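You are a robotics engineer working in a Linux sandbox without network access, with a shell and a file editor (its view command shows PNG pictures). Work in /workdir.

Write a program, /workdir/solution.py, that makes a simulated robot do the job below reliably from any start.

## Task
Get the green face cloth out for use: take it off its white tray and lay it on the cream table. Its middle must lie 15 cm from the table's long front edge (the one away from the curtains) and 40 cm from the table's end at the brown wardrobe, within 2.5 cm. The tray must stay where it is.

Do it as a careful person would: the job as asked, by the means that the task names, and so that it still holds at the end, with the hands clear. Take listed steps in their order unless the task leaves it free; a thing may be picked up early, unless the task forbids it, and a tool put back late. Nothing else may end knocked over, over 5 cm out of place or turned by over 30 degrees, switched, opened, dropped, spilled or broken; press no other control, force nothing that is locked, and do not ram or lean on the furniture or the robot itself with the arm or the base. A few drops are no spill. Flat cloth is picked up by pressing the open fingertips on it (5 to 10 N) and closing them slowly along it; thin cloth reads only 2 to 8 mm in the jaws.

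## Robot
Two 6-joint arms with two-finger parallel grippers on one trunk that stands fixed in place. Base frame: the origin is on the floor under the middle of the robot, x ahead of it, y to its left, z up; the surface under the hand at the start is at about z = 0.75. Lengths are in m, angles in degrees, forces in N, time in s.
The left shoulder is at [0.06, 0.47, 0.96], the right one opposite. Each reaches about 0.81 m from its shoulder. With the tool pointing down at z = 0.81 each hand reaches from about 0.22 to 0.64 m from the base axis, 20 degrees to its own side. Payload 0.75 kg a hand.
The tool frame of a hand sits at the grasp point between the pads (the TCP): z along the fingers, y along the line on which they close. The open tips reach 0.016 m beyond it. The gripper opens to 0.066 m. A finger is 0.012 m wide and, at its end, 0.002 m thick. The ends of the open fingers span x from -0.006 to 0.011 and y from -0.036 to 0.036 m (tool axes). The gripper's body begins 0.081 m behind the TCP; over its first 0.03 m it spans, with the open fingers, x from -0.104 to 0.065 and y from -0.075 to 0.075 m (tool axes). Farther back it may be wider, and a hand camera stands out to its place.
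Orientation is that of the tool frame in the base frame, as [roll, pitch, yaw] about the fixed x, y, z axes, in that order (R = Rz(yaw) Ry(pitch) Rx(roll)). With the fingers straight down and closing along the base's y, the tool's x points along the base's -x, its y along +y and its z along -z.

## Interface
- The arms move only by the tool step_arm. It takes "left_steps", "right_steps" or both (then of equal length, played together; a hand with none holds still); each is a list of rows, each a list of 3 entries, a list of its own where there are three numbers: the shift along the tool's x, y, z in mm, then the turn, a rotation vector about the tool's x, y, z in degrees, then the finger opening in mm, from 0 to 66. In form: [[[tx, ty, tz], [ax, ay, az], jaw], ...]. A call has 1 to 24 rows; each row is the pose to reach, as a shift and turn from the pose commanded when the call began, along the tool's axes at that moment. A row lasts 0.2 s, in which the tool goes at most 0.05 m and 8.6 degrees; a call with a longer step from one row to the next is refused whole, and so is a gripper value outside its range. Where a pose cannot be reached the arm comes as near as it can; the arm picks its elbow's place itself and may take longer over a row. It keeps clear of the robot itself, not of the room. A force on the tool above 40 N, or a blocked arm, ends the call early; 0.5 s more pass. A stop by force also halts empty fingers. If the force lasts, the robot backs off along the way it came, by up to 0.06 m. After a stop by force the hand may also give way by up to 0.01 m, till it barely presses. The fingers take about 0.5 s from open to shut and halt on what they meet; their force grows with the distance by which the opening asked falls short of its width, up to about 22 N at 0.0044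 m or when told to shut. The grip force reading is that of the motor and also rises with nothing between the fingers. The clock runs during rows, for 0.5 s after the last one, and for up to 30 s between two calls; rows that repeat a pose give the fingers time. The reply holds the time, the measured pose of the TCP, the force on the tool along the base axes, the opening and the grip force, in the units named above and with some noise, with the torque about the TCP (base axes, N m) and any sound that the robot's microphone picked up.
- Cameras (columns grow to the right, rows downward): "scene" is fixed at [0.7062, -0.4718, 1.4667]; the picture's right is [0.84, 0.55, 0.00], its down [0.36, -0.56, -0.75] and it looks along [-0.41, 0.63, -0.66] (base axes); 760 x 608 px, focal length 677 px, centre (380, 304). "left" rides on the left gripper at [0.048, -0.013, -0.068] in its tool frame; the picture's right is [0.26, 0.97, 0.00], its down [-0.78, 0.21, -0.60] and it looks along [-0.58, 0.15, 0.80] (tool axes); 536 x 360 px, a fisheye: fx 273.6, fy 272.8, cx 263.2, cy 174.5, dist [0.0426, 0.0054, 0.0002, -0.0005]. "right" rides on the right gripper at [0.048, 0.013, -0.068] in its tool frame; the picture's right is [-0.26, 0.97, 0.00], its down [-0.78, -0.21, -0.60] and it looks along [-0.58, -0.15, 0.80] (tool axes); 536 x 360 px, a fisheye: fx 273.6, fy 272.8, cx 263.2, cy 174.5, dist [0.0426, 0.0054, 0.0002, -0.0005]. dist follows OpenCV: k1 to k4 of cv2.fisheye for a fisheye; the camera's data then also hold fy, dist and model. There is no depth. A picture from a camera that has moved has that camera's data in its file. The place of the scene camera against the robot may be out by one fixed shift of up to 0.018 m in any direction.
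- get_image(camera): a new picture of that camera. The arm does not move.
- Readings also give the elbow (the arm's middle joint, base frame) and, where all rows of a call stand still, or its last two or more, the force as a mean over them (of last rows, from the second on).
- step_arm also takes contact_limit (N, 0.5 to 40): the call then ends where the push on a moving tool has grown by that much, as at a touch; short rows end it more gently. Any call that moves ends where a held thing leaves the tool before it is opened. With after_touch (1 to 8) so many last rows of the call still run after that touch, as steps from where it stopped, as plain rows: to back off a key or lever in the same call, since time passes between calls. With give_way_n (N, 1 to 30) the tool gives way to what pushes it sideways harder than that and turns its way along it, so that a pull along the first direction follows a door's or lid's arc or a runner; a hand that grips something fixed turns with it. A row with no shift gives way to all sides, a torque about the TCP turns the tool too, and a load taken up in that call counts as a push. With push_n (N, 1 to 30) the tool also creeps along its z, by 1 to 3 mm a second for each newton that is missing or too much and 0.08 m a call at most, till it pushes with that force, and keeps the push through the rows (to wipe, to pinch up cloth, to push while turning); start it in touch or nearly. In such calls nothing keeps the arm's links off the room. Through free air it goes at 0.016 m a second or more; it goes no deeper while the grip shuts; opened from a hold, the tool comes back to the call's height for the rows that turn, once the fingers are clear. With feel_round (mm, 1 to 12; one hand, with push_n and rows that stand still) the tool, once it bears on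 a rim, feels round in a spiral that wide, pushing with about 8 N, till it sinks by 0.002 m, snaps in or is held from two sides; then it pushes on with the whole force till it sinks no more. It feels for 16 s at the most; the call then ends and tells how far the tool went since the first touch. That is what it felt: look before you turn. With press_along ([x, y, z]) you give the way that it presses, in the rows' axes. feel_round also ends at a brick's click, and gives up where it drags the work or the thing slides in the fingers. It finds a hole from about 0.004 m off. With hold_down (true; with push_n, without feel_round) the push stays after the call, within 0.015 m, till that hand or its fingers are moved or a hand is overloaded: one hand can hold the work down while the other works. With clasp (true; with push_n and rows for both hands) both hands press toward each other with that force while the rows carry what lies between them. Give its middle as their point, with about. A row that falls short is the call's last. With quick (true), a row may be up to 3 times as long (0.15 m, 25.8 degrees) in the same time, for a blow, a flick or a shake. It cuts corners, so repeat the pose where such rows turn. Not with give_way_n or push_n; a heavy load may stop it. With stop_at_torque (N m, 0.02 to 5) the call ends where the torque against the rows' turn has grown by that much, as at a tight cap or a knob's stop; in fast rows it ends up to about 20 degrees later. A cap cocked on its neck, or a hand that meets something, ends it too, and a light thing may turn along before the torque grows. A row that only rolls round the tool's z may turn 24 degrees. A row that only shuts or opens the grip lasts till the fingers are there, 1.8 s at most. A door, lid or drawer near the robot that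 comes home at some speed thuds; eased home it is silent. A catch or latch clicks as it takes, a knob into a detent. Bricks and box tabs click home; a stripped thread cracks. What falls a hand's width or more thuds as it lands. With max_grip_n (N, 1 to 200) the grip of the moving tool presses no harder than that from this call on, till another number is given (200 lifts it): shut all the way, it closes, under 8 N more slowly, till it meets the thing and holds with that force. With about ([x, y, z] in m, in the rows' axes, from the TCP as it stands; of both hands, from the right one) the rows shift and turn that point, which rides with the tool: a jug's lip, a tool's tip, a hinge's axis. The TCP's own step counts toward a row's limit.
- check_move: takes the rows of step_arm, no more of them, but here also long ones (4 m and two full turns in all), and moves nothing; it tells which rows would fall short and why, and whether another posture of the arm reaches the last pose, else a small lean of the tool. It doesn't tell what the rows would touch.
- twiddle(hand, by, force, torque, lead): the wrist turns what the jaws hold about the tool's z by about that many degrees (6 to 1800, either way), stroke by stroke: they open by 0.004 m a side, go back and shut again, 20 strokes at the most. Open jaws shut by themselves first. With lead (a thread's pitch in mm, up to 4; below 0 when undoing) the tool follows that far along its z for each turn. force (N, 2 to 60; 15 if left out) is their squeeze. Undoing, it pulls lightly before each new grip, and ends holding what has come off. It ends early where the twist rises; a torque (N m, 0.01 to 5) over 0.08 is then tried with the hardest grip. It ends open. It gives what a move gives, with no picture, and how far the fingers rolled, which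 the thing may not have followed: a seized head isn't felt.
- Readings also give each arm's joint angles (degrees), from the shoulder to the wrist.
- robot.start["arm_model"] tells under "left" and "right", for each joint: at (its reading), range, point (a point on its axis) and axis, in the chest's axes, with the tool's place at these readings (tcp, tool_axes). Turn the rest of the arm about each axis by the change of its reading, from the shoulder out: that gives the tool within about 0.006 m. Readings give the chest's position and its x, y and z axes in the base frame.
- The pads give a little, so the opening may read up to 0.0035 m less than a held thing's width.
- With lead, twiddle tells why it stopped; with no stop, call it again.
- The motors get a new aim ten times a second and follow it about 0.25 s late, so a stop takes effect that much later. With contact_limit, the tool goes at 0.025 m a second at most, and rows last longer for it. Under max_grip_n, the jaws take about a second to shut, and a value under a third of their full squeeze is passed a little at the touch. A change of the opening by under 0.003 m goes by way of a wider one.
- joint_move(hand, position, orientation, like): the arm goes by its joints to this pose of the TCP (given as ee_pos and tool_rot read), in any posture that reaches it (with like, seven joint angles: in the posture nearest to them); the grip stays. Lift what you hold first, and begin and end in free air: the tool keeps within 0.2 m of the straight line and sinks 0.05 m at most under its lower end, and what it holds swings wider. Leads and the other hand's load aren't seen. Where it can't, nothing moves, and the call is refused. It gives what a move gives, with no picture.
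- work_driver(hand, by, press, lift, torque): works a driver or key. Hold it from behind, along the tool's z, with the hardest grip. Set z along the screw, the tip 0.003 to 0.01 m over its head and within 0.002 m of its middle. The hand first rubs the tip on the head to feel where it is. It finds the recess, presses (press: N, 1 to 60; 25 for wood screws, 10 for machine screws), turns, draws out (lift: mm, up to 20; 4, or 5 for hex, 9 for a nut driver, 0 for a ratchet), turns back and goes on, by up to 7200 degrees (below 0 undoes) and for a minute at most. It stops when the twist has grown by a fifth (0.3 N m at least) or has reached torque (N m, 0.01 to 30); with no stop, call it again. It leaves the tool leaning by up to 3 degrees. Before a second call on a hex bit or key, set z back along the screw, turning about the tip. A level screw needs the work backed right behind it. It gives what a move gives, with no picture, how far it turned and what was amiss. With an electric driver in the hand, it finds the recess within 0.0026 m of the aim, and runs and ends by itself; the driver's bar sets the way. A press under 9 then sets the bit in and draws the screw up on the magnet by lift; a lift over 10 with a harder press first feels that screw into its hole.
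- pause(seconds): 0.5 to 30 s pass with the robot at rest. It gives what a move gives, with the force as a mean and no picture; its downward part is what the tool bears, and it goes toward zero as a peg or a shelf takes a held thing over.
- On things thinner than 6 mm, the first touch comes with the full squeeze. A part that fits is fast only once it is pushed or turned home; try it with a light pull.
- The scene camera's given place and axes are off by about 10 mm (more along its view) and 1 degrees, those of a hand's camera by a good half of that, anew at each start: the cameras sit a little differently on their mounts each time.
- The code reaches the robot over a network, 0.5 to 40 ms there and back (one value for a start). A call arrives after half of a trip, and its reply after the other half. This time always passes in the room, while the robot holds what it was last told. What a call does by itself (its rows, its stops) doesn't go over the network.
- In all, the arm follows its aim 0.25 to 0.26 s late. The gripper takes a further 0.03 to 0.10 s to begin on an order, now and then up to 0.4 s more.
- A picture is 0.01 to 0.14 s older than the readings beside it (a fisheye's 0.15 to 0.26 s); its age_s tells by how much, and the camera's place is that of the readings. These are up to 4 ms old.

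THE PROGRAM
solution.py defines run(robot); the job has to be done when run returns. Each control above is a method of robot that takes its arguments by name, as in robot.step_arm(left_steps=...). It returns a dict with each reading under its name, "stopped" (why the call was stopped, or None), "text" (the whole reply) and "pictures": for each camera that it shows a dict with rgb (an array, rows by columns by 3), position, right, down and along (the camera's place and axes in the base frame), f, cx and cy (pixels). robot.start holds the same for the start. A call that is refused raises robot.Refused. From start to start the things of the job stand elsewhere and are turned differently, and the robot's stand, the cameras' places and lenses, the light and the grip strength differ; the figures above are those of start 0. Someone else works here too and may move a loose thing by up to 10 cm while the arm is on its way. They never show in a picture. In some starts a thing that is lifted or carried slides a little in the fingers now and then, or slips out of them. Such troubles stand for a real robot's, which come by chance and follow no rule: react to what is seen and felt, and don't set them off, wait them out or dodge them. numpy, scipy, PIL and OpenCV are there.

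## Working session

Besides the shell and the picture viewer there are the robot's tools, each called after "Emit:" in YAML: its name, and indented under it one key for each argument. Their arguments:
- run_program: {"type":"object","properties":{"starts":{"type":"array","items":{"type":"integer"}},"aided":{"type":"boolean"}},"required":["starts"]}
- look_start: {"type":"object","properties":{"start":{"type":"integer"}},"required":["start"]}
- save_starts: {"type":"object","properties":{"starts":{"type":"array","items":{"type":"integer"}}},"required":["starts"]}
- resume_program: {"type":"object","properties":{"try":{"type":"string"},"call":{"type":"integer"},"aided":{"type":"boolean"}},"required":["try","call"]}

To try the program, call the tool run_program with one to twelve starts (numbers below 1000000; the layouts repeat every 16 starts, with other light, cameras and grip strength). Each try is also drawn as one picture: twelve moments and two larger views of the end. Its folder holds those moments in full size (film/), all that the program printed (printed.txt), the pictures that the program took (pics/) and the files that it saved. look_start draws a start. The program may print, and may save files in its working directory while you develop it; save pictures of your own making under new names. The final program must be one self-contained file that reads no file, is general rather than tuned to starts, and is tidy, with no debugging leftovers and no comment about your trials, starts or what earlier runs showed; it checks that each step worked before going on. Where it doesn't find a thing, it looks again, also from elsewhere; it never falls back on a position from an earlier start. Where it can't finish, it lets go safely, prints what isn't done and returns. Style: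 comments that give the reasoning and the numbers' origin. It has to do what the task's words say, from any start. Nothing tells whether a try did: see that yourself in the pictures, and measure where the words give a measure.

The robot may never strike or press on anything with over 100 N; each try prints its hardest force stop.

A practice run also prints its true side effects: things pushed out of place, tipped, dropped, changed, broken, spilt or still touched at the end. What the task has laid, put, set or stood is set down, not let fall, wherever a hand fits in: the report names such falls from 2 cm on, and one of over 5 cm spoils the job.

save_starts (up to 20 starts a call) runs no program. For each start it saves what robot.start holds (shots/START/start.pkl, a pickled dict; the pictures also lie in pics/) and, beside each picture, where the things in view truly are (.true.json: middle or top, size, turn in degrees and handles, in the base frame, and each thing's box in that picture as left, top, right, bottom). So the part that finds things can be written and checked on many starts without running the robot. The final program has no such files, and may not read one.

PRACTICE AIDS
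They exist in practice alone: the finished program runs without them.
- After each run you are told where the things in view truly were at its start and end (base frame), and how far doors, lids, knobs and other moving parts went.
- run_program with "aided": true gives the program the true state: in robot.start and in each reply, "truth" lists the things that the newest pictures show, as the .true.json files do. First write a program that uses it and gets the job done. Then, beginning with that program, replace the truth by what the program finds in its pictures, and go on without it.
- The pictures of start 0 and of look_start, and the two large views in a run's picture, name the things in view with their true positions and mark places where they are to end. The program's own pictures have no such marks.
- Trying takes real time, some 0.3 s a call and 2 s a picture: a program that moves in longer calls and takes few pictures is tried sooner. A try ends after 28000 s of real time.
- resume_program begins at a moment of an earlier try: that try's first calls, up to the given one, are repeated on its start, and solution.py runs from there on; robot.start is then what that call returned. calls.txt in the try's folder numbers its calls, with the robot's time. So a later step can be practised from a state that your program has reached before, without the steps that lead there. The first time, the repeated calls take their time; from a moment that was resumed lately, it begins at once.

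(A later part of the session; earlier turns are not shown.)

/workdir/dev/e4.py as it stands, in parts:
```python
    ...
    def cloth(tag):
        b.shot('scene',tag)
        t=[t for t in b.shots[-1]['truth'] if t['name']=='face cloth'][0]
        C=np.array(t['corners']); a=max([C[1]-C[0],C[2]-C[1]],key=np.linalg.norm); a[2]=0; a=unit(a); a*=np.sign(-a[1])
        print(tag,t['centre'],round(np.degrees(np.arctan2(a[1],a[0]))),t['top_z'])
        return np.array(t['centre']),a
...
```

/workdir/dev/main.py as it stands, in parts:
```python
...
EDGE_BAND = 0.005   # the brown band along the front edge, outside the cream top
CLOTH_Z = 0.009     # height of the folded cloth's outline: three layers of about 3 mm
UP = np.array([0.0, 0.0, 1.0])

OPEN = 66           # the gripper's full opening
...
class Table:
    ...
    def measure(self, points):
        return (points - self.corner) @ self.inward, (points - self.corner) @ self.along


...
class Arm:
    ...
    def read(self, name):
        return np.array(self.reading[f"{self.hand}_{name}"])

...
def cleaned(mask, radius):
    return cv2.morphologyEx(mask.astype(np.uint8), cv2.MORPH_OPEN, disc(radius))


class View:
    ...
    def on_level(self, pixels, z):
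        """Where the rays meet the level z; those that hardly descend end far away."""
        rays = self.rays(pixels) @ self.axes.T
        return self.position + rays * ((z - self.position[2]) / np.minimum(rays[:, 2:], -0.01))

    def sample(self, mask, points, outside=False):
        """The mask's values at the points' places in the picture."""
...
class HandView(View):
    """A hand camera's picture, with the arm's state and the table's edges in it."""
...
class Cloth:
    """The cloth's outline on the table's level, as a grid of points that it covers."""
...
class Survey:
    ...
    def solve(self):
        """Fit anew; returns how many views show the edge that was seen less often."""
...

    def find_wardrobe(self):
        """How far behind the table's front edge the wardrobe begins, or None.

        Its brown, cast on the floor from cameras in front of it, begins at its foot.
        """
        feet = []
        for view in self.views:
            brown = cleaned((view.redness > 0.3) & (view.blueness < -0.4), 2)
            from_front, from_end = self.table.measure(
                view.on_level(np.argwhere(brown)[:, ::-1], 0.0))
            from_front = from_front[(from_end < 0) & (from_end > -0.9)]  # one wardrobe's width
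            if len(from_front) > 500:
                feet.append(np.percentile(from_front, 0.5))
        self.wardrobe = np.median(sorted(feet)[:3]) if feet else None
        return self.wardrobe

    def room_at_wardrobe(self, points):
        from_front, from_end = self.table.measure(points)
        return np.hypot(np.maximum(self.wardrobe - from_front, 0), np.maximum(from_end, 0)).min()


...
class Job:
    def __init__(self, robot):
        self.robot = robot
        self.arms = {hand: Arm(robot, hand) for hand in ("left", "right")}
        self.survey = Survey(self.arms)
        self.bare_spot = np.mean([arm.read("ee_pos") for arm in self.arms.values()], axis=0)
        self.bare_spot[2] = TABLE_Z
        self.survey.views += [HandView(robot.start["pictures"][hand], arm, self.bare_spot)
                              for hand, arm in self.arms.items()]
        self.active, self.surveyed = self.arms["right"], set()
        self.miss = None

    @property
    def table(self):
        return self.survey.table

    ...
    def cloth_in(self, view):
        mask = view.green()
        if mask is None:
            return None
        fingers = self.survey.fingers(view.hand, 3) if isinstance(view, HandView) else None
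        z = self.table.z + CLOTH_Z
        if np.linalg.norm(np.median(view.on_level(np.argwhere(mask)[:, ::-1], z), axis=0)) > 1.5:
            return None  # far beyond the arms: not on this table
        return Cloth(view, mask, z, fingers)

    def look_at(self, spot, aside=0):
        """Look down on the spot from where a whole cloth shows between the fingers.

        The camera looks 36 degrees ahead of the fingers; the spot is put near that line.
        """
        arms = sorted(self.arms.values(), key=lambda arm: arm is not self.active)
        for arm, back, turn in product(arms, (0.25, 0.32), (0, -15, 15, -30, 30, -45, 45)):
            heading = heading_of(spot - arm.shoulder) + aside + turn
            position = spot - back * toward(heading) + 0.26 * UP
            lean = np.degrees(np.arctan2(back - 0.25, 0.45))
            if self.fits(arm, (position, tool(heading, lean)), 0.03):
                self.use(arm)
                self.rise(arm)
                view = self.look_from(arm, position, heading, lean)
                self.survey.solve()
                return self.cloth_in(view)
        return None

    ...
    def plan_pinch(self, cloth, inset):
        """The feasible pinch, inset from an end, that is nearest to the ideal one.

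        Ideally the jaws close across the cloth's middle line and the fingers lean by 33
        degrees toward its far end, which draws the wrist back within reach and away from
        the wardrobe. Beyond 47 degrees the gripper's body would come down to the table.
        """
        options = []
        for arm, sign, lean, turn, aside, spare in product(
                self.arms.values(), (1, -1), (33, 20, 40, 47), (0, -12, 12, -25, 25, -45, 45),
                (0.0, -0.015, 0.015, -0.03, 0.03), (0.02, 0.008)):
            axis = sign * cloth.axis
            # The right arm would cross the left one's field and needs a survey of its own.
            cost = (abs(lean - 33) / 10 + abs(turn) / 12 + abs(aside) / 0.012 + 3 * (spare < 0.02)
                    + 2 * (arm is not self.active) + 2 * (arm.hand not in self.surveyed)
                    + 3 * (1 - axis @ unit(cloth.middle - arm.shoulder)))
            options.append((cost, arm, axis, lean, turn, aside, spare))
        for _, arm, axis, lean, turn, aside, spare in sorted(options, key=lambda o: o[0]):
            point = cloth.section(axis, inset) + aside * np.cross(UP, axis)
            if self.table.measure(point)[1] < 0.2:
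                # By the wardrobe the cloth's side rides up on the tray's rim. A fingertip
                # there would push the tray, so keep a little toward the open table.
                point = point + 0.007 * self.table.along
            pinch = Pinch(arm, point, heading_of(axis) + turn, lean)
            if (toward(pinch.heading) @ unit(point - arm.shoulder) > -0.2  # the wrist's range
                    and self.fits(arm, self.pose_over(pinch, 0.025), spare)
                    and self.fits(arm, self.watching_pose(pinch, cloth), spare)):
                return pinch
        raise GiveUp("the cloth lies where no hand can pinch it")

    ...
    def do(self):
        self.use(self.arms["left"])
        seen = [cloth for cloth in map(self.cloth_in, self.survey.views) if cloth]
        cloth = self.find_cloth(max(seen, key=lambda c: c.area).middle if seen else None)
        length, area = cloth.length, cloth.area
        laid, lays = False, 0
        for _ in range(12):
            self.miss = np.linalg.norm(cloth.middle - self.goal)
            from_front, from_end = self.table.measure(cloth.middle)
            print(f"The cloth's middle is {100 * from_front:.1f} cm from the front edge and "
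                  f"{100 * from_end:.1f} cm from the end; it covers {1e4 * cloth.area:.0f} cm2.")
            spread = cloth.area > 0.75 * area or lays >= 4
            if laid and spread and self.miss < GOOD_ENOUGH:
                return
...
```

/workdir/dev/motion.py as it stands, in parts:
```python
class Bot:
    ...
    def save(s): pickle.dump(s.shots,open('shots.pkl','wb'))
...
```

```bash
cd /workdir; cat dev/t_off.py; cat dev/mont.py
```

```text
import pickle,time,types,sys
exec(open('main.py').read())
np.set_printoptions(precision=1,suppress=True,linewidth=200)
for st in (1,2,3,5,7,9):
    S=pickle.load(open(f'../runs/005_start{st}/shots.pkl','rb')); y=0.30 if st in(5,9) else 0.25
    robot=types.SimpleNamespace(start=pickle.load(open(f'../shots/{st}/start.pkl','rb')))
    job=Job(robot); arm=job.arms['left']
    def hv(s):
        a=job.arms[s['cam']]; a.reading=s['read']; return HandView(s['pic'],a,job.bare_spot)
    L=[s for s in S if s['cam']=='left' and s['tag']=='cal']
    job.survey.views.append(hv(L[6])); t=time.time()
    print(st,'first',job.survey.solve(),1000*(job.table.corner[:2]-[0.19,y]),round(job.survey.find_wardrobe(),3),end=' ')
    for k in(5,4,3,1,2): job.survey.views.append(hv(L[k]))
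    print('all',job.survey.solve(),1000*(job.table.corner[:2]-[0.19,y]),round(job.table.yaw,2),round(job.survey.find_wardrobe(),3),round(time.time()-t,1),'s',[''.join('-x'[e is not None] for e in v.edges) for v in job.survey.views])
    for s in S:
        if s['cam']=='left' and (s['tag'] in('near','end') or s is L[7]):
            v=hv(s)
            if s['tag']!='near': job.survey.views.append(v); job.survey.solve()
            else: v.position,v.axes=job.survey.camera(v,job.survey.fitted,np.zeros(6))
            c=job.cloth_in(v); tr=np.array([t for t in s['truth'] if t['name']=='face cloth'][0]['centre'])
            if s['tag']=='near' and not c.whole: print('     still',job.still_there(last,v)); continue
            last=c
            print('    ',s['tag'],'err',1000*(c.middle-tr)[:2],'rel',1000*(np.array(job.table.measure(c.middle))-[tr[0]-0.19,y-tr[1]]),'len %.3f area %.0f'%(c.length,1e4*c.area),c.whole,end=' ')
            if s['tag']!='end':
                job.active=arm; job.surveyed={'left'}; p=job.plan_pinch(c,INSET); print(p.arm.hand,1000*(p.point[:2]-[0,y-0.25]),round(p.heading),p.lean,end='')
            print()
import sys,glob
from PIL import Image,ImageDraw
out=sys.argv[1]; cols=int(sys.argv[2]); w=int(sys.argv[3]); files=sys.argv[4:]
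ims=[Image.open(f).convert('RGB') for f in files]
ims=[im.resize((w,int(im.height*w/im.width)),Image.LANCZOS) for im in ims]
h=max(i.height for i in ims); rows=(len(ims)+cols-1)//cols
M=Image.new('RGB',(w*cols,h*rows))
for k,(im,f) in enumerate(zip(ims,files)):
    im=im.point(lambda v:int(255*(v/255)**0.8))
    ImageDraw.Draw(im).text((3,3),'/'.join(f.split('/')[-3:]),fill=(255,255,0))
    M.paste(im,((k%cols)*w,(k//cols)*h))
M.save(out)
```

```bash
cd /workdir/dev; cat > t_w.py <<'E'
import pickle,time,types,sys
exec(open('main.py').read())
from PIL import Image
np.set_printoptions(precision=3,suppress=True,linewidth=200)
ims=[]
for st in (1,3,9):
    S=pickle.load(open(f'../runs/005_start{st}/shots.pkl','rb')); y=0.30 if st in(5,9) else 0.25
    robot=types.SimpleNamespace(start=pickle.load(open(f'../shots/{st}/start.pkl','rb')))
    job=Job(robot); arm=job.arms['left']
    def hv(s):
        a=job.arms[s['cam']]; a.reading=s['read']; return HandView(s['pic'],a,job.bare_spot)
    L=[s for s in S if s['cam']=='left' and s['tag']=='cal']
    for k in(6,5,4,3,1,2): job.survey.views.append(hv(L[k]))
    job.survey.solve()
    row=[]
    for view in [job.survey.views[k] for k in (0,2,3,5)]:
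        brown = cleaned((view.redness > 0.3) & (view.blueness < -0.4), 2)
        im=(255*(view.rgb/255)**0.7).astype(np.uint8).copy()
        c,_=cv2.findContours(brown,cv2.RETR_LIST,cv2.CHAIN_APPROX_NONE); cv2.drawContours(im,c,-1,(255,0,0),1)
        # true wardrobe front
        for z in (0.0,0.1,0.4,0.75):
            pts=np.array([[0.434,yy,z] for yy in np.linspace(y,y+0.9,200)])
            X,Y=np.meshgrid(np.arange(536),np.arange(360))
            u=view.sample(X,pts,-1); v=view.sample(Y,pts,-1)
            for a,b in zip(u,v):
                if a>=0: im[b,a]=(0,255,255)
        row.append(im)
    ims.append(np.hstack(row))
Image.fromarray(np.vstack(ims)).save('../pics/w.png')
E
python3 t_w.py
```

```text
(no output)
```

View /workdir/pics/w.png

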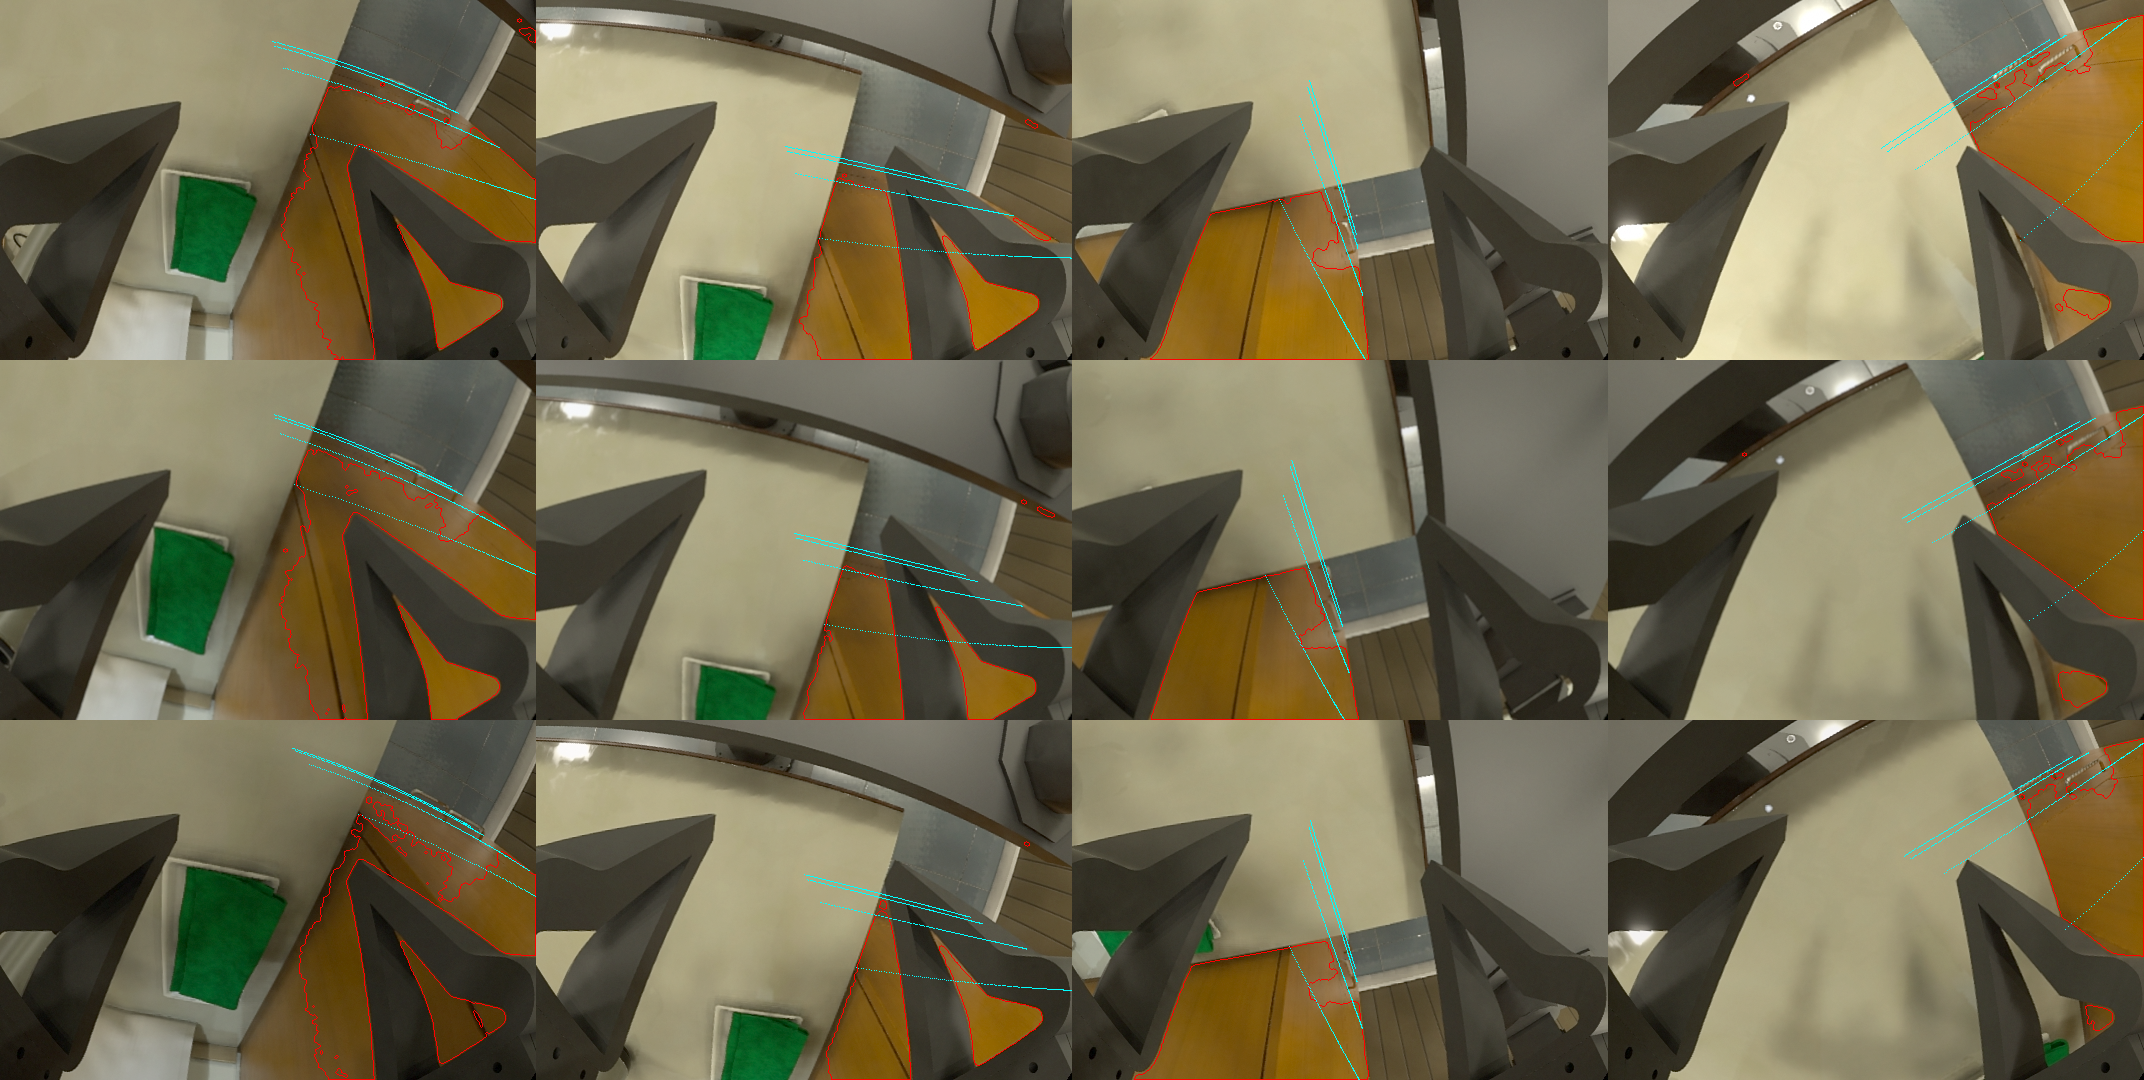

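```bash
cd /workdir/dev; cat > t_w.py <<'E'
import pickle,time,types,sys
exec(open('main.py').read())
from PIL import Image
np.set_printoptions(precision=3,suppress=True,linewidth=200)
ims=[]
for st in (1,2,3,5,7,9):
    S=pickle.load(open(f'../runs/005_start{st}/shots.pkl','rb')); y=0.30 if st in(5,9) else 0.25
    robot=types.SimpleNamespace(start=pickle.load(open(f'../shots/{st}/start.pkl','rb')))
    job=Job(robot); arm=job.arms['left']
    def hv(s):
        a=job.arms[s['cam']]; a.reading=s['read']; return HandView(s['pic'],a,job.bare_spot)
    L=[s for s in S if s['cam']=='left' and s['tag']=='cal']
    for k in(6,5,4,3,1,2): job.survey.views.append(hv(L[k]))
    job.survey.solve()
    for thr in (0.03,0.08,0.15):
        out=[]
        for view in job.survey.views:
            brown = cleaned((view.redness > thr), 2)
            px=np.argwhere(brown)[:, ::-1]
            ff,fe=job.table.measure(view.on_level(px,0.0))
            _,fe2=job.table.measure(view.on_level(px,job.table.z))
            ff=ff[(fe2<-0.01)&(fe>-0.75)&(ff>0)]
            out.append(np.percentile(ff,1) if len(ff)>500 else np.nan)
        print(st,thr,np.array(out))
    view=job.survey.views[2]
    for x in (0.3,0.4,0.46,0.5,0.6,0.9):
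        pts=np.array([[x,y+0.6,0.0]]); print('   ',x,np.round([view.sample(view.redness,pts)[0],view.sample(view.blueness,pts)[0],view.sample(view.lightness,pts)[0]],2),end='')
    print()
E
python3 t_w.py
```

```text
1 0.03 [0.257   nan 0.27  0.243   nan 0.258 0.262 0.654]
1 0.08 [0.262   nan 0.273 0.254   nan 0.261 0.264 0.653]
1 0.15 [0.267   nan 0.277 0.268   nan 0.264 0.268 0.652]
    0.3 [-0.08  0.23 -0.71]    0.4 [-0.01  0.09 -1.26]    0.46 [ 0.    0.08 -1.26]    0.5 [ 0.    0.09 -1.25]    0.6 [ 0.01  0.11 -1.23]    0.9 [ 0.4  -1.18 -1.11]
2 0.03 [0.257   nan 0.268 0.237   nan 0.264 0.271 0.668]
2 0.08 [0.262   nan 0.278 0.241   nan 0.267 0.272 0.668]
2 0.15 [0.267   nan 0.295 0.254   nan 0.27  0.275 0.667]
    0.3 [-0.08  0.23 -0.66]    0.4 [-0.04  0.18 -0.69]    0.46 [-0.02  0.12 -0.9 ]    0.5 [-0.01  0.1  -1.22]    0.6 [-0.01  0.09 -1.24]    0.9 [ 0.01  0.08 -1.2 ]
3 0.03 [0.259   nan 0.273 0.246   nan 0.265 0.26  0.549]
3 0.08 [0.266   nan 0.276 0.252   nan 0.268 0.264 0.549]
3 0.15 [0.27    nan 0.281 0.267   nan 0.271 0.27  0.549]
    0.3 [-0.07  0.22 -0.73]    0.4 [ 0.    0.09 -1.28]    0.46 [ 0.    0.11 -1.28]    0.5 [-0.    0.09 -1.76]    0.6 [ 0.01  0.11 -1.3 ]    0.9 [ 0.39 -1.17 -1.12]
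5 0.03 [0.256   nan 0.304 0.246   nan 0.245 0.298 0.839]
5 0.08 [0.26    nan 0.311 0.251   nan 0.248 0.296 0.839]
5 0.15 [0.265   nan 0.322 0.27    nan 0.251 0.296 0.839]
    0.3 [-0.07  0.25 -0.71]    0.4 [-0.04  0.19 -0.73]    0.46 [ 0.    0.1  -1.24]    0.5 [-0.01  0.07 -1.3 ]    0.6 [-0.01  0.09 -1.48]    0.9 [ 0.39 -1.29 -1.02]
7 0.03 [0.254   nan 0.253 0.241   nan 0.263 0.288 0.806]
7 0.08 [0.258   nan 0.257 0.248   nan 0.266 0.287 0.806]
7 0.15 [0.263   nan 0.261 0.258   nan 0.269 0.289 0.806]
    0.3 [-0.09  0.24 -0.73]    0.4 [-0.04  0.19 -0.73]    0.46 [ 0.25 -0.36 -0.81]    0.5 [ 0.27 -0.4  -0.75]    0.6 [ 0.35 -0.75 -0.79]    0.9 [ 0.01  0.08 -1.26]
9 0.03 [0.248   nan 0.303 0.238   nan 0.252 0.263 0.723]
9 0.08 [0.254   nan 0.308 0.244   nan 0.255 0.265 0.723]
9 0.15 [0.26    nan 0.315 0.264   nan 0.259 0.268 0.723]
    0.3 [-0.09  0.24 -0.69]    0.4 [-0.01  0.11 -1.29]    0.46 [ 0.01  0.1  -1.32]    0.5 [-0.03  0.11 -1.4 ]    0.6 [-0.02  0.12 -1.65]    0.9 [ 0.4  -1.25 -1.06]
```

```bash
cd /workdir/dev; python3 - <<'E'
s=open('main.py').read()
old=s[s.index('    def find_wardrobe(self):'):s.index('    def room_at_wardrobe')]
new='''    def find_wardrobe(self):
        """How far behind the table's front edge the wardrobe begins, or None.

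        Beyond the table's end the floor is bluish grey up to the foot of the brown doors.
        They hang a little over the floor, which makes them seem some 15 mm farther away.
        """
        feet = []
        for view in self.views:
            pixels = np.argwhere(cleaned(view.redness > 0.08, 2))[:, ::-1]
            beyond_table = self.table.measure(view.on_level(pixels, self.table.z))[1] < -0.01
            from_front, from_end = self.table.measure(view.on_level(pixels, 0.0))
            # Within one wardrobe's width of the table; the wall beyond it is brown as well.
            from_front = from_front[beyond_table & (from_front > 0) & (from_end > -0.75)]
            if len(from_front) > 500:
                feet.append(np.percentile(from_front, 1) - 0.015)
        # The fingers hide the foot in some views; those can only make it seem farther.
        self.wardrobe = np.median(sorted(feet)[:3]) if feet else None
        return self.wardrobe

'''
s=s.replace(old,new)
s=s.replace('''CLOTH_Z = 0.009     # height of the folded cloth's outline: three layers of about 3 mm
''','''CLOTH_Z = 0.009     # height of the folded cloth's outline: three layers of about 3 mm
ON_TRAY_Z = 0.022   # the same on the tray, where its side lies on the 17 mm rim
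''')
old=s[s.index('        z = self.table.z + CLOTH_Z\n        if np.linalg.norm(np.median'):s.index('    def look_at(')]
new='''        place = np.median(view.on_level(np.argwhere(mask)[:, ::-1], self.table.z), axis=0)
        if np.linalg.norm(place) > 1.5:
            return None  # far beyond the arms: not on this table
        on_tray = self.tray is None or np.linalg.norm(place - self.tray) < 0.12
        return Cloth(view, mask, self.table.z + (ON_TRAY_Z if on_tray else CLOTH_Z), fingers)

'''
s=s.replace(old,new)
s=s.replace('''        self.miss = None

    @property
    def table''','''        self.tray = None  # where the cloth lay at first
        self.miss = None

    @property
    def table''')
s=s.replace('''        length, area = cloth.length, cloth.area
''','''        self.tray, length, area = cloth.middle, cloth.length, cloth.area
''')
open('main.py','w').write(s)
t=open('t_off.py').read()
t=t.replace("            c=job.cloth_in(v);","            job.tray=np.array([0.674,y-0.108,0.77]); c=job.cloth_in(v);")
open('t_off.py','w').write(t)
E
python3 t_off.py
```

```text
1 first 1 [ 3.8 -7.9] 0.261 all 6 [-2.3 -1.8] -0.35 0.245 0.8 s ['-x', '--', 'x-', 'xx', 'xx', 'xx', 'xx', 'xx']
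     cal err [-10.6  -2. ] rel [-7.6 -2. ] len 0.279 area 309 True left [570.7 135.9] 0 33
     near err [-10.6   1.4] rel [-7.6 -5.4] len 0.279 area 310 True left [569.7 140. ] 0 33
     still True
     end err [-1.   0.1] rel [ 3.6 -2.5] len 0.267 area 268 False 
     end err [-5.8 -2.7] rel [-1.2  0.7] len 0.268 area 306 True 
2 first 1 [ 6.5 -7.9] 0.26 all 6 [ 5.6 -3.6] 0.5 0.248 0.7 s ['-x', '--', 'x-', 'xx', 'xx', 'xx', 'xx', 'xx']
     cal err [-1.4  1.4] rel [-7.9 -1.5] len 0.277 area 303 True left [579.2 139. ] 1 33
     near err [2.6 0.6] rel [-3.9 -0.7] len 0.280 area 310 True left [582.3 138.8] 1 33
     still True
     end err [ 6.2 -2.5] rel [-1.4  0.2] len 0.266 area 298 False 
     end err [ 5.9 -2.2] rel [-1.5 -0.2] len 0.267 area 299 True 
3 first 1 [29.6 10.6] 0.321 all 6 [-1.  -3.7] 0.56 0.249 0.9 s ['-x', '--', 'x-', 'xx', 'xx', 'xx', 'xx', 'xx']
     cal err [-7.   0.1] rel [-6.8  0. ] len 0.280 area 308 True left [572.8 138. ] 1 33
     still True
     still True
     end err [-0.6 -2.6] rel [-1.9 -0.1] len 0.266 area 301 True 
     end err [ 0.8 -3.3] rel [-0.8  0.6] len 0.266 area 301 True 
5 first 1 [-1.6 -1.1] 0.267 all 6 [ 1.9 -0.8] -0.7 0.236 1.0 s ['-x', '--', 'xx', 'xx', 'xx', 'xx', 'xx', 'x-']
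     cal err [-9.8 -4.8] rel [-10.7  -3. ] len 0.273 area 308 True left [573.  134.2] -1 33
     near err [-10.  -0.] rel [-11.   -7.8] len 0.279 area 303 True left [571.2 139. ] -1 33
     still True
     end err [-2.9 -2.6] rel [ 0.2 -0.6] len 0.270 area 310 False 
     end err [-2.  -5.8] rel [0.8 2.2] len 0.270 area 313 True 
7 first 1 [-4.1 -9. ] 0.235 all 6 [1.4 0.9] 0.07 0.242 0.7 s ['-x', '--', 'x-', 'xx', 'xx', 'xx', 'xx', 'xx']
     cal err [-6.7  2.2] rel [-8.6 -2.3] len 0.270 area 295 True left [576.1 140.2] 0 33
     near err [-4.1  1.7] rel [-5.9 -1.7] len 0.276 area 306 True left [577.4 140.5] 0 33
     still True
     end err [ 1.2 -3.4] rel [0.8 3.8] len 0.271 area 311 False 
     end err [ 1.3 -2.7] rel [1.2 3.1] len 0.271 area 306 True 
9 first 1 [8. 2.] 0.286 all 6 [ 1.1 -2.1] 0.05 0.239 0.7 s ['-x', '--', 'x-', 'xx', 'xx', 'xx', 'xx', 'xx']
     cal err [-6.7 -0.9] rel [-7.8 -1.1] len 0.276 area 314 True left [573.4 137.5] 0 33
     near err [-5.1  2.1] rel [-6.2 -4.1] len 0.279 area 310 True left [573.7 141.3] 0 33
     still True
     end err [ 0.7 -2. ] rel [-0.5 -0.1] len 0.267 area 310 True 
     end err [ 1.2 -3.2] rel [0.1 1.2] len 0.267 area 310 True 
```

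```bash
cd /workdir/dev; sed -i 's/^ON_TRAY_Z = 0.022 /ON_TRAY_Z = 0.018 /; s/point = point + 0.007 \* self.table.along/point = point + 0.01 * self.table.along/' main.py; cp main.py ../solution.py
```

```text
(no output)
```

Emit:
run_program:
  starts: [16,20,22]

```text
start 16: the program ran to its end; ended at 106 s after 65 calls; force stops 0; side effects: none; picture: runs/007_start16/film.png
truly, at the start (base frame, m): face cloth middle [0.674, 0.143, 0.764]; table front strip top [0.32, -0.416, 0.75], turned -90.0 degrees; right wardrobe door middle [0.444, 0.49, 1.231], turned to 0.0 degrees (shut 0.0, open 86.0); kettle lid middle [0.741, -0.153, 0.925], turned -13.0 degrees
truly, at the end (base frame, m): face cloth middle [0.348, -0.149, 0.757]; table front strip top [0.32, -0.416, 0.75], turned -90.0 degrees
truly, parts that move: right wardrobe door turns from 0 (shut) to 86 (open) degrees: 0 at the start, 0 to 0 on the way, 0 at the end; kettle switch turns from 0 (shut) to 14 (open) degrees: 0 at the start, 0 to 0 on the way, 0 at the end
The cloth's middle is 47.8 cm from the front edge and 10.6 cm from the end; it covers 301 cm2.
The cloth's middle is 14.6 cm from the front edge and 38.6 cm from the end; it covers 291 cm2.
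The cloth's middle is 15.2 cm from the front edge and 39.1 cm from the end; it covers 293 cm2.
Done: the cloth lies 0.9 cm from its place, the hands are clear.

start 20: the program ran to its end; ended at 72 s after 46 calls; force stops 0; side effects: none; picture: runs/007_start20/film.png
truly, at the start (base frame, m): face cloth middle [0.674, 0.143, 0.764]; table front strip top [0.32, -0.416, 0.75], turned -90.0 degrees; kettle lid middle [0.741, -0.153, 0.925], turned -13.0 degrees; steel kettle middle [0.766, -0.158, 0.852], turned -13.0 degrees; kettle base middle [0.739, -0.152, 0.761], turned -13.0 degrees; right wardrobe door middle [0.444, 0.49, 1.231], turned to 0.0 degrees (shut 0.0, open 86.0); kettle switch middle [0.83, -0.173, 0.943], turned to 0.0 degrees (shut 0.0, open 14.0); white tray middle [0.676, 0.129, 0.758], turned -87.0 degrees
truly, at the end (base frame, m): face cloth middle [0.337, -0.146, 0.757]; table front strip top [0.32, -0.416, 0.75], turned -90.0 degrees
truly, parts that move: right wardrobe door turns from 0 (shut) to 86 (open) degrees: 0 at the start, 0 to 0 on the way, 0 at the end; kettle switch turns from 0 (shut) to 14 (open) degrees: 0 at the start, 0 to 0 on the way, 0 at the end
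The cloth's middle is 47.9 cm from the front edge and 10.6 cm from the end; it covers 304 cm2.
The cloth's middle is 14.5 cm from the front edge and 39.5 cm from the end; it covers 303 cm2.
Done: the cloth lies 0.8 cm from its place, the hands are clear.

start 22: the program ran to its end; ended at 100 s after 66 calls; force stops 0; side effects: none; picture: runs/007_start22/film.png
truly, at the start (base frame, m): face cloth middle [0.674, 0.142, 0.764]; table front strip top [0.32, -0.416, 0.75], turned -90.0 degrees; bottle cap middle [0.544, -0.439, 0.955], turned 162.0 degrees; water bottle middle [0.544, -0.439, 0.854], turned 162.0 degrees; kettle lid middle [0.741, -0.153, 0.925], turned -13.0 degrees; right wardrobe door middle [0.444, 0.49, 1.231], turned to 0.0 degrees (shut 0.0, open 86.0); steel kettle middle [0.766, -0.158, 0.852], turned -13.0 degrees; kettle base middle [0.739, -0.152, 0.761], turned -13.0 degrees
truly, at the end (base frame, m): face cloth middle [0.346, -0.148, 0.758]; table front strip top [0.32, -0.416, 0.75], turned -90.0 degrees; bottle cap middle [0.544, -0.439, 0.955], turned 162.0 degrees; water bottle middle [0.544, -0.439, 0.854], turned 162.0 degrees
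truly, parts that move: right wardrobe door turns from 0 (shut) to 86 (open) degrees: 0 at the start, 0 to 0 on the way, 0 at the end; kettle switch turns from 0 (shut) to 14 (open) degrees: 0 at the start, 0 to 0 on the way, 0 at the end
The cloth's middle is 48.0 cm from the front edge and 10.7 cm from the end; it covers 312 cm2.
The cloth's middle is 15.2 cm from the front edge and 38.6 cm from the end; it covers 298 cm2.
The cloth's middle is 15.2 cm from the front edge and 39.7 cm from the end; it covers 297 cm2.
Done: the cloth lies 0.4 cm from its place, the hands are clear.
```

View /workdir/runs/007_start16/film.png

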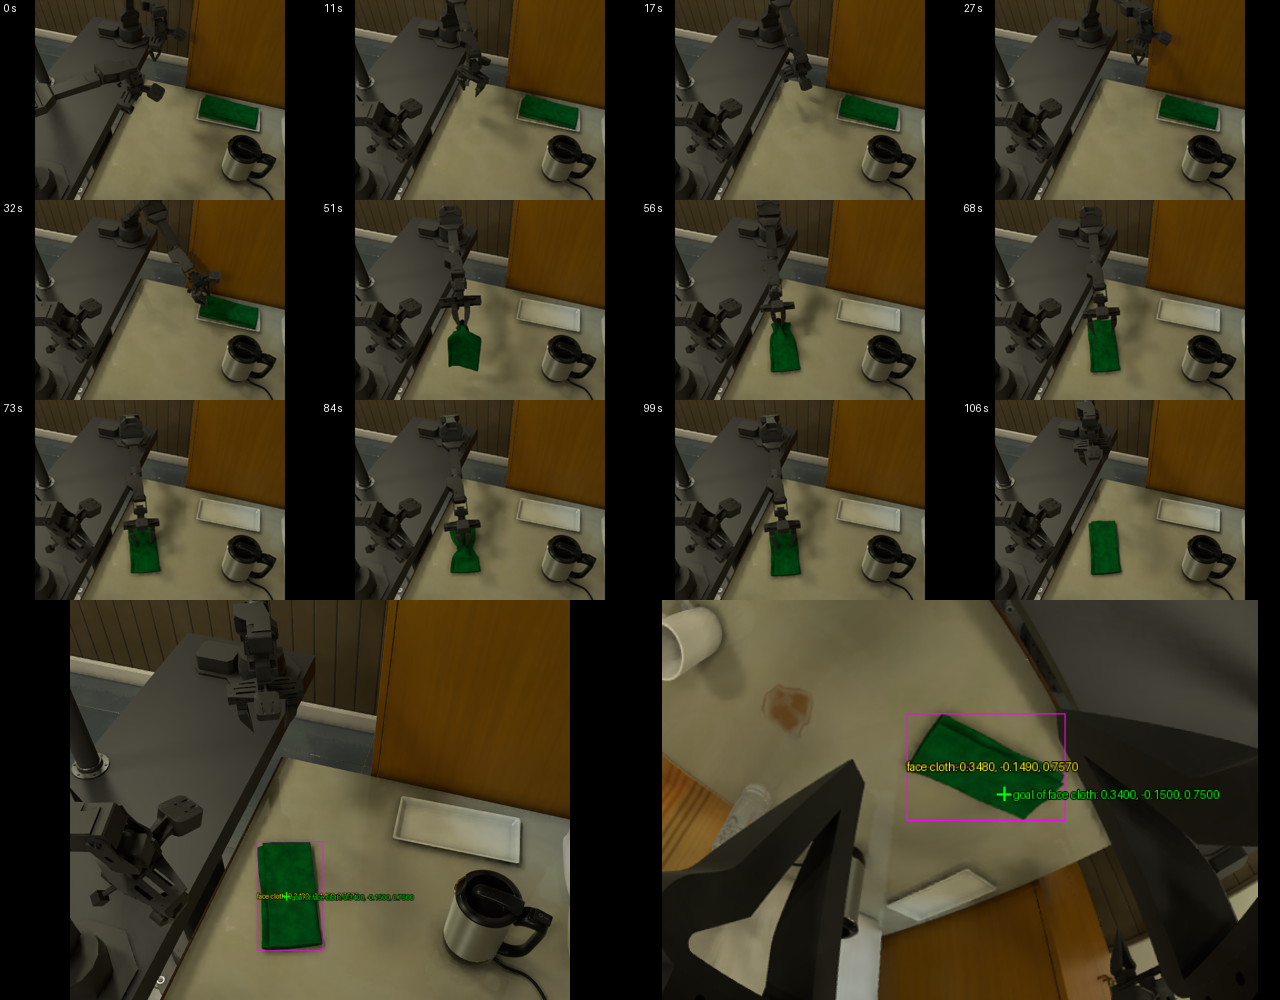

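```bash
cd /workdir; cut -c1-260 runs/007_start16/calls.txt; ls runs/007_start16 runs/007_start16/pics
```

```text
1 3.0 s step_arm
2 4.3 s step_arm
3 5.0 s step_arm
4 5.0 s get_image
5 7.8 s step_arm
6 8.5 s step_arm
7 8.5 s get_image
8 9.9 s step_arm
9 10.6 s step_arm
10 10.6 s get_image
11 13.7 s step_arm
12 14.4 s step_arm
13 14.5 s get_image
14 16.7 s step_arm
15 17.4 s step_arm
16 17.4 s get_image
17 19.2 s step_arm
18 19.9 s step_arm
19 19.9 s get_image
20 21.7 s step_arm
21 22.4 s step_arm
22 22.5 s get_image
23 26.8 s step_arm
24 27.5 s step_arm
25 27.5 s get_image
26 29.6 s step_arm
27 30.4 s step_arm
28 30.4 s get_image
29 31.6 s step_arm
30 32.3 s step_arm
31 32.3 s get_image
32 33.4 s step_arm
33 36.7 s step_arm
34 42.9 s step_arm
35 44.6 s step_arm
36 47.1 s step_arm
37 50.5 s step_arm
38 54.2 s step_arm
39 56.0 s step_arm
40 57.5 s step_arm
41 59.0 s step_arm
42 59.9 s step_arm
43 61.7 s step_arm
44 62.5 s step_arm
45 62.5 s get_image
46 65.0 s step_arm
47 65.7 s step_arm
48 65.7 s get_image
49 67.6 s step_arm
50 68.3 s step_arm
51 68.3 s get_image
52 69.4 s step_arm
53 72.8 s step_arm
54 78.5 s step_arm
55 79.8 s step_arm
56 80.7 s step_arm
57 82.0 s step_arm
58 83.8 s step_arm
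59 99.3 s step_arm
60 100.8 s step_arm
61 101.7 s step_arm
62 102.6 s step_arm
63 104.8 s step_arm
64 105.5 s step_arm
65 105.5 s get_image
runs/007_start16:
calls.txt
film
film.png
pics
printed.txt
solution.py

runs/007_start16/pics:
000_left.json
000_left.png
000_right.json
000_right.png
000_scene.json
000_scene.png
005_left.json
005_left.png
008_left.json
008_left.png
012_left.json
012_left.png
015_left.json
015_left.png
019_left.json
019_left.png
022_left.json
022_left.png
026_left.json
026_left.png
030_left.json
030_left.png
033_left.json
033_left.png
037_left.json
037_left.png
055_left.json
055_left.png
058_left.json
058_left.png
062_left.json
062_left.png
081_left.json
081_left.png
```

```bash
cd /workdir; tail -22 runs/007_start22/calls.txt | tr '\n' ';'; echo; cat runs/007_start22/printed.txt; ls runs/007_start22/film
```

```text
45 67.5 s step_arm;46 67.5 s get_image;47 69.7 s step_arm;48 70.5 s step_arm;49 70.5 s get_image;50 72.3 s step_arm;51 73.0 s step_arm;52 73.0 s get_image;53 74.2 s step_arm;54 77.5 s step_arm;55 82.0 s step_arm;56 83.4 s step_arm;57 84.5 s step_arm;58 85.9 s step_arm;59 87.6 s step_arm;60 93.9 s step_arm;61 95.5 s step_arm;62 96.4 s step_arm;63 97.3 s step_arm;64 99.5 s step_arm;65 100.2 s step_arm;66 100.2 s get_image;
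The cloth's middle is 48.0 cm from the front edge and 10.7 cm from the end; it covers 312 cm2.
The cloth's middle is 15.2 cm from the front edge and 38.6 cm from the end; it covers 298 cm2.
The cloth's middle is 15.2 cm from the front edge and 39.7 cm from the end; it covers 297 cm2.
Done: the cloth lies 0.4 cm from its place, the hands are clear.
00_0s.png
01_5s.png
02_18s.png
03_23s.png
04_34s.png
05_43s.png
06_56s.png
07_63s.png
08_78s.png
09_83s.png
10_99s.png
11_100s.png
```

Emit:
run_program:
  starts: [24,26,27,28,29,30,31,17]

```text
start 24: the program ran to its end; ended at 62 s after 45 calls; force stops 0; side effects: none; picture: runs/008_start24/film.png
truly, at the start (base frame, m): face cloth middle [0.674, 0.142, 0.764]; table front strip top [0.32, -0.416, 0.75], turned -90.0 degrees; right wardrobe door middle [0.444, 0.49, 1.231], turned to 0.0 degrees (shut 0.0, open 86.0); kettle lid middle [0.741, -0.153, 0.925], turned -13.0 degrees; water bottle middle [0.598, -0.439, 0.854], turned 162.0 degrees
truly, at the end (base frame, m): face cloth middle [0.334, -0.148, 0.757]; table front strip top [0.32, -0.416, 0.75], turned -90.0 degrees; bottle cap middle [0.598, -0.439, 0.955], turned 162.0 degrees; water bottle middle [0.598, -0.439, 0.854], turned 162.0 degrees
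truly, parts that move: right wardrobe door turns from 0 (shut) to 86 (open) degrees: 0 at the start, 0 to 0 on the way, 0 at the end; kettle switch turns from 0 (shut) to 14 (open) degrees: 0 at the start, 0 to 0 on the way, 0 at the end
The cloth's middle is 47.9 cm from the front edge and 10.5 cm from the end; it covers 307 cm2.
The cloth's middle is 14.4 cm from the front edge and 39.8 cm from the end; it covers 315 cm2.
Done: the cloth lies 0.6 cm from its place, the hands are clear.

start 26: the program ran to its end; ended at 74 s after 45 calls; force stops 0; side effects: none; picture: runs/008_start26/film.png
truly, at the start (base frame, m): face cloth middle [0.674, 0.192, 0.764]; table front strip top [0.32, -0.366, 0.75], turned -90.0 degrees; right wardrobe door middle [0.444, 0.54, 1.231], turned to 0.0 degrees (shut 0.0, open 86.0); kettle lid middle [0.741, -0.103, 0.925], turned -13.0 degrees
truly, at the end (base frame, m): face cloth middle [0.338, -0.094, 0.757]; table front strip top [0.32, -0.366, 0.75], turned -90.0 degrees; mug middle [0.515, -0.6, 0.797], turned -125.0 degrees
truly, parts that move: right wardrobe door turns from 0 (shut) to 86 (open) degrees: 0 at the start, 0 to 0 on the way, 0 at the end; kettle switch turns from 0 (shut) to 14 (open) degrees: 0 at the start, 0 to 0 on the way, 0 at the end
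The cloth's middle is 47.9 cm from the front edge and 10.5 cm from the end; it covers 306 cm2.
The cloth's middle is 14.6 cm from the front edge and 39.1 cm from the end; it covers 299 cm2.
Done: the cloth lies 1.0 cm from its place, the hands are clear.

start 27: the program ran to its end; ended at 319 s after 242 calls; force stops 0; side effects: none; picture: runs/008_start27/film.png
truly, at the start (base frame, m): face cloth middle [0.674, 0.193, 0.764]; table front strip top [0.32, -0.366, 0.75], turned -90.0 degrees; right wardrobe door middle [0.444, 0.54, 1.231], turned to 0.0 degrees (shut 0.0, open 86.0); white tray middle [0.676, 0.179, 0.758], turned -87.0 degrees
truly, at the end (base frame, m): face cloth middle [0.318, -0.039, 0.771]; table front strip top [0.32, -0.366, 0.75], turned -90.0 degrees; mug middle [0.515, -0.6, 0.797], turned -125.0 degrees
truly, parts that move: right wardrobe door turns from 0 (shut) to 86 (open) degrees: 0 at the start, 0 to 0 on the way, 0 at the end; kettle switch turns from 0 (shut) to 14 (open) degrees: 0 at the start, 0 to 0 on the way, 0 at the end
The cloth's middle is 48.2 cm from the front edge and 10.5 cm from the end; it covers 314 cm2.
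The cloth's middle is 18.2 cm from the front edge and 51.0 cm from the end; it covers 177 cm2.
The cloth's middle is 10.0 cm from the front edge and 32.1 cm from the end; it covers 188 cm2.
The cloth's middle is 13.4 cm from the front edge and 35.5 cm from the end; it covers 193 cm2.
The cloth's middle is 12.4 cm from the front edge and 36.2 cm from the end; it covers 196 cm2.
The cloth's middle is 12.5 cm from the front edge and 36.5 cm from the end; it covers 198 cm2.
The cloth's middle is 12.7 cm from the front edge and 36.6 cm from the end; it covers 200 cm2.
The cloth's middle is 12.8 cm from the front edge and 36.6 cm from the end; it covers 204 cm2.
The cloth's middle is 12.9 cm from the front edge and 36.8 cm from the end; it covers 207 cm2.
The cloth's middle is 12.9 cm from the front edge and 36.5 cm from the end; it covers 206 cm2.
The cloth's middle is 13.2 cm from the front edge and 36.8 cm from the end; it covers 215 cm2.
The cloth's middle is 13.2 cm from the front edge and 36.9 cm from the end; it covers 216 cm2.
Not done: the cloth could not be brought to its place.

start 28: the program ran to its end; ended at 68 s after 45 calls; force stops 0; side effects: none; picture: runs/008_start28/film.png
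truly, at the start (base frame, m): face cloth middle [0.674, 0.143, 0.764]; table front strip top [0.32, -0.416, 0.75], turned -90.0 degrees; right wardrobe door middle [0.444, 0.49, 1.231], turned to 0.0 degrees (shut 0.0, open 86.0); white tray middle [0.676, 0.129, 0.758], turned -87.0 degrees; kettle lid middle [0.741, -0.153, 0.925], turned -13.0 degrees
truly, at the end (base frame, m): face cloth middle [0.335, -0.139, 0.757]; table front strip top [0.32, -0.416, 0.75], turned -90.0 degrees
truly, parts that move: right wardrobe door turns from 0 (shut) to 86 (open) degrees: 0 at the start, 0 to 0 on the way, 0 at the end; kettle switch turns from 0 (shut) to 14 (open) degrees: 0 at the start, 0 to 0 on the way, 0 at the end
The cloth's middle is 48.4 cm from the front edge and 10.8 cm from the end; it covers 327 cm2.
The cloth's middle is 14.4 cm from the front edge and 39.3 cm from the end; it covers 315 cm2.
Done: the cloth lies 0.9 cm from its place, the hands are clear.

start 29: the program ran to its end; ended at 60 s after 45 calls; force stops 0; side effects: none; picture: runs/008_start29/film.png
truly, at the start (base frame, m): face cloth middle [0.674, 0.143, 0.764]; table front strip top [0.32, -0.416, 0.75], turned -90.0 degrees; right wardrobe door middle [0.444, 0.49, 1.231], turned to 0.0 degrees (shut 0.0, open 86.0); kettle lid middle [0.741, -0.153, 0.925], turned -13.0 degrees
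truly, at the end (base frame, m): face cloth middle [0.334, -0.144, 0.757]; table front strip top [0.32, -0.416, 0.75], turned -90.0 degrees
truly, parts that move: right wardrobe door turns from 0 (shut) to 86 (open) degrees: 0 at the start, 0 to 0 on the way, 0 at the end; kettle switch turns from 0 (shut) to 14 (open) degrees: 0 at the start, 0 to 0 on the way, 0 at the end
The cloth's middle is 48.2 cm from the front edge and 10.7 cm from the end; it covers 313 cm2.
The cloth's middle is 14.3 cm from the front edge and 39.6 cm from the end; it covers 308 cm2.
Done: the cloth lies 0.8 cm from its place, the hands are clear.

start 30: the program ran to its end; ended at 62 s after 46 calls; force stops 0; side effects: none; picture: runs/008_start30/film.png
truly, at the start (base frame, m): face cloth middle [0.674, 0.143, 0.764]; table front strip top [0.32, -0.416, 0.75], turned -90.0 degrees; white tray middle [0.676, 0.129, 0.758], turned -87.0 degrees; kettle lid middle [0.741, -0.153, 0.925], turned -13.0 degrees; steel kettle middle [0.766, -0.158, 0.852], turned -13.0 degrees; bottle cap middle [0.724, -0.359, 0.955], turned 162.0 degrees; kettle base middle [0.739, -0.152, 0.761], turned -13.0 degrees; water bottle middle [0.724, -0.359, 0.854], turned 162.0 degrees; right wardrobe door middle [0.444, 0.49, 1.231], turned to 0.0 degrees (shut 0.0, open 86.0); kettle switch middle [0.83, -0.173, 0.943], turned to 0.0 degrees (shut 0.0, open 14.0)
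truly, at the end (base frame, m): face cloth middle [0.335, -0.141, 0.757]; table front strip top [0.32, -0.416, 0.75], turned -90.0 degrees
truly, parts that move: right wardrobe door turns from 0 (shut) to 86 (open) degrees: 0 at the start, 0 to 0 on the way, 0 at the end; kettle switch turns from 0 (shut) to 14 (open) degrees: 0 at the start, 0 to 0 on the way, 0 at the end
The cloth's middle is 48.3 cm from the front edge and 10.7 cm from the end; it covers 321 cm2.
The cloth's middle is 14.4 cm from the front edge and 39.4 cm from the end; it covers 310 cm2.
Done: the cloth lies 0.9 cm from its place, the hands are clear.

start 31: the program ran to its end; ended at 63 s after 45 calls; force stops 0; side effects: none; picture: runs/008_start31/film.png
truly, at the start (base frame, m): face cloth middle [0.674, 0.142, 0.764]; table front strip top [0.32, -0.416, 0.75], turned -90.0 degrees; white tray middle [0.676, 0.129, 0.758], turned -88.0 degrees; kettle lid middle [0.741, -0.153, 0.925], turned -13.0 degrees
truly, at the end (base frame, m): face cloth middle [0.338, -0.142, 0.757]; table front strip top [0.32, -0.416, 0.75], turned -90.0 degrees
truly, parts that move: right wardrobe door turns from 0 (shut) to 86 (open) degrees: 0 at the start, 0 to 0 on the way, 0 at the end; kettle switch turns from 0 (shut) to 14 (open) degrees: 0 at the start, 0 to 0 on the way, 0 at the end
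The cloth's middle is 48.2 cm from the front edge and 10.6 cm from the end; it covers 308 cm2.
The cloth's middle is 14.6 cm from the front edge and 39.0 cm from the end; it covers 305 cm2.
Done: the cloth lies 1.1 cm from its place, the hands are clear.

start 17: the program ran to its end; ended at 62 s after 46 calls; force stops 0; side effects: none; picture: runs/008_start17/film.png
truly, at the start (base frame, m): face cloth middle [0.674, 0.143, 0.764]; table front strip top [0.32, -0.416, 0.75], turned -90.0 degrees; kettle lid middle [0.741, -0.153, 0.925], turned -13.0 degrees; right wardrobe door middle [0.444, 0.49, 1.231], turned to 0.0 degrees (shut 0.0, open 86.0); white tray middle [0.676, 0.129, 0.758], turned -87.0 degrees
truly, at the end (base frame, m): face cloth middle [0.335, -0.144, 0.757]; table front strip top [0.32, -0.416, 0.75], turned -90.0 degrees
truly, parts that move: right wardrobe door turns from 0 (shut) to 86 (open) degrees: 0 at the start, 0 to 0 on the way, 0 at the end; kettle switch turns from 0 (shut) to 14 (open) degrees: 0 at the start, 0 to 0 on the way, 0 at the end
The cloth's middle is 48.2 cm from the front edge and 10.6 cm from the end; it covers 311 cm2.
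The cloth's middle is 14.4 cm from the front edge and 39.5 cm from the end; it covers 305 cm2.
Done: the cloth lies 0.8 cm from its place, the hands are clear.
```

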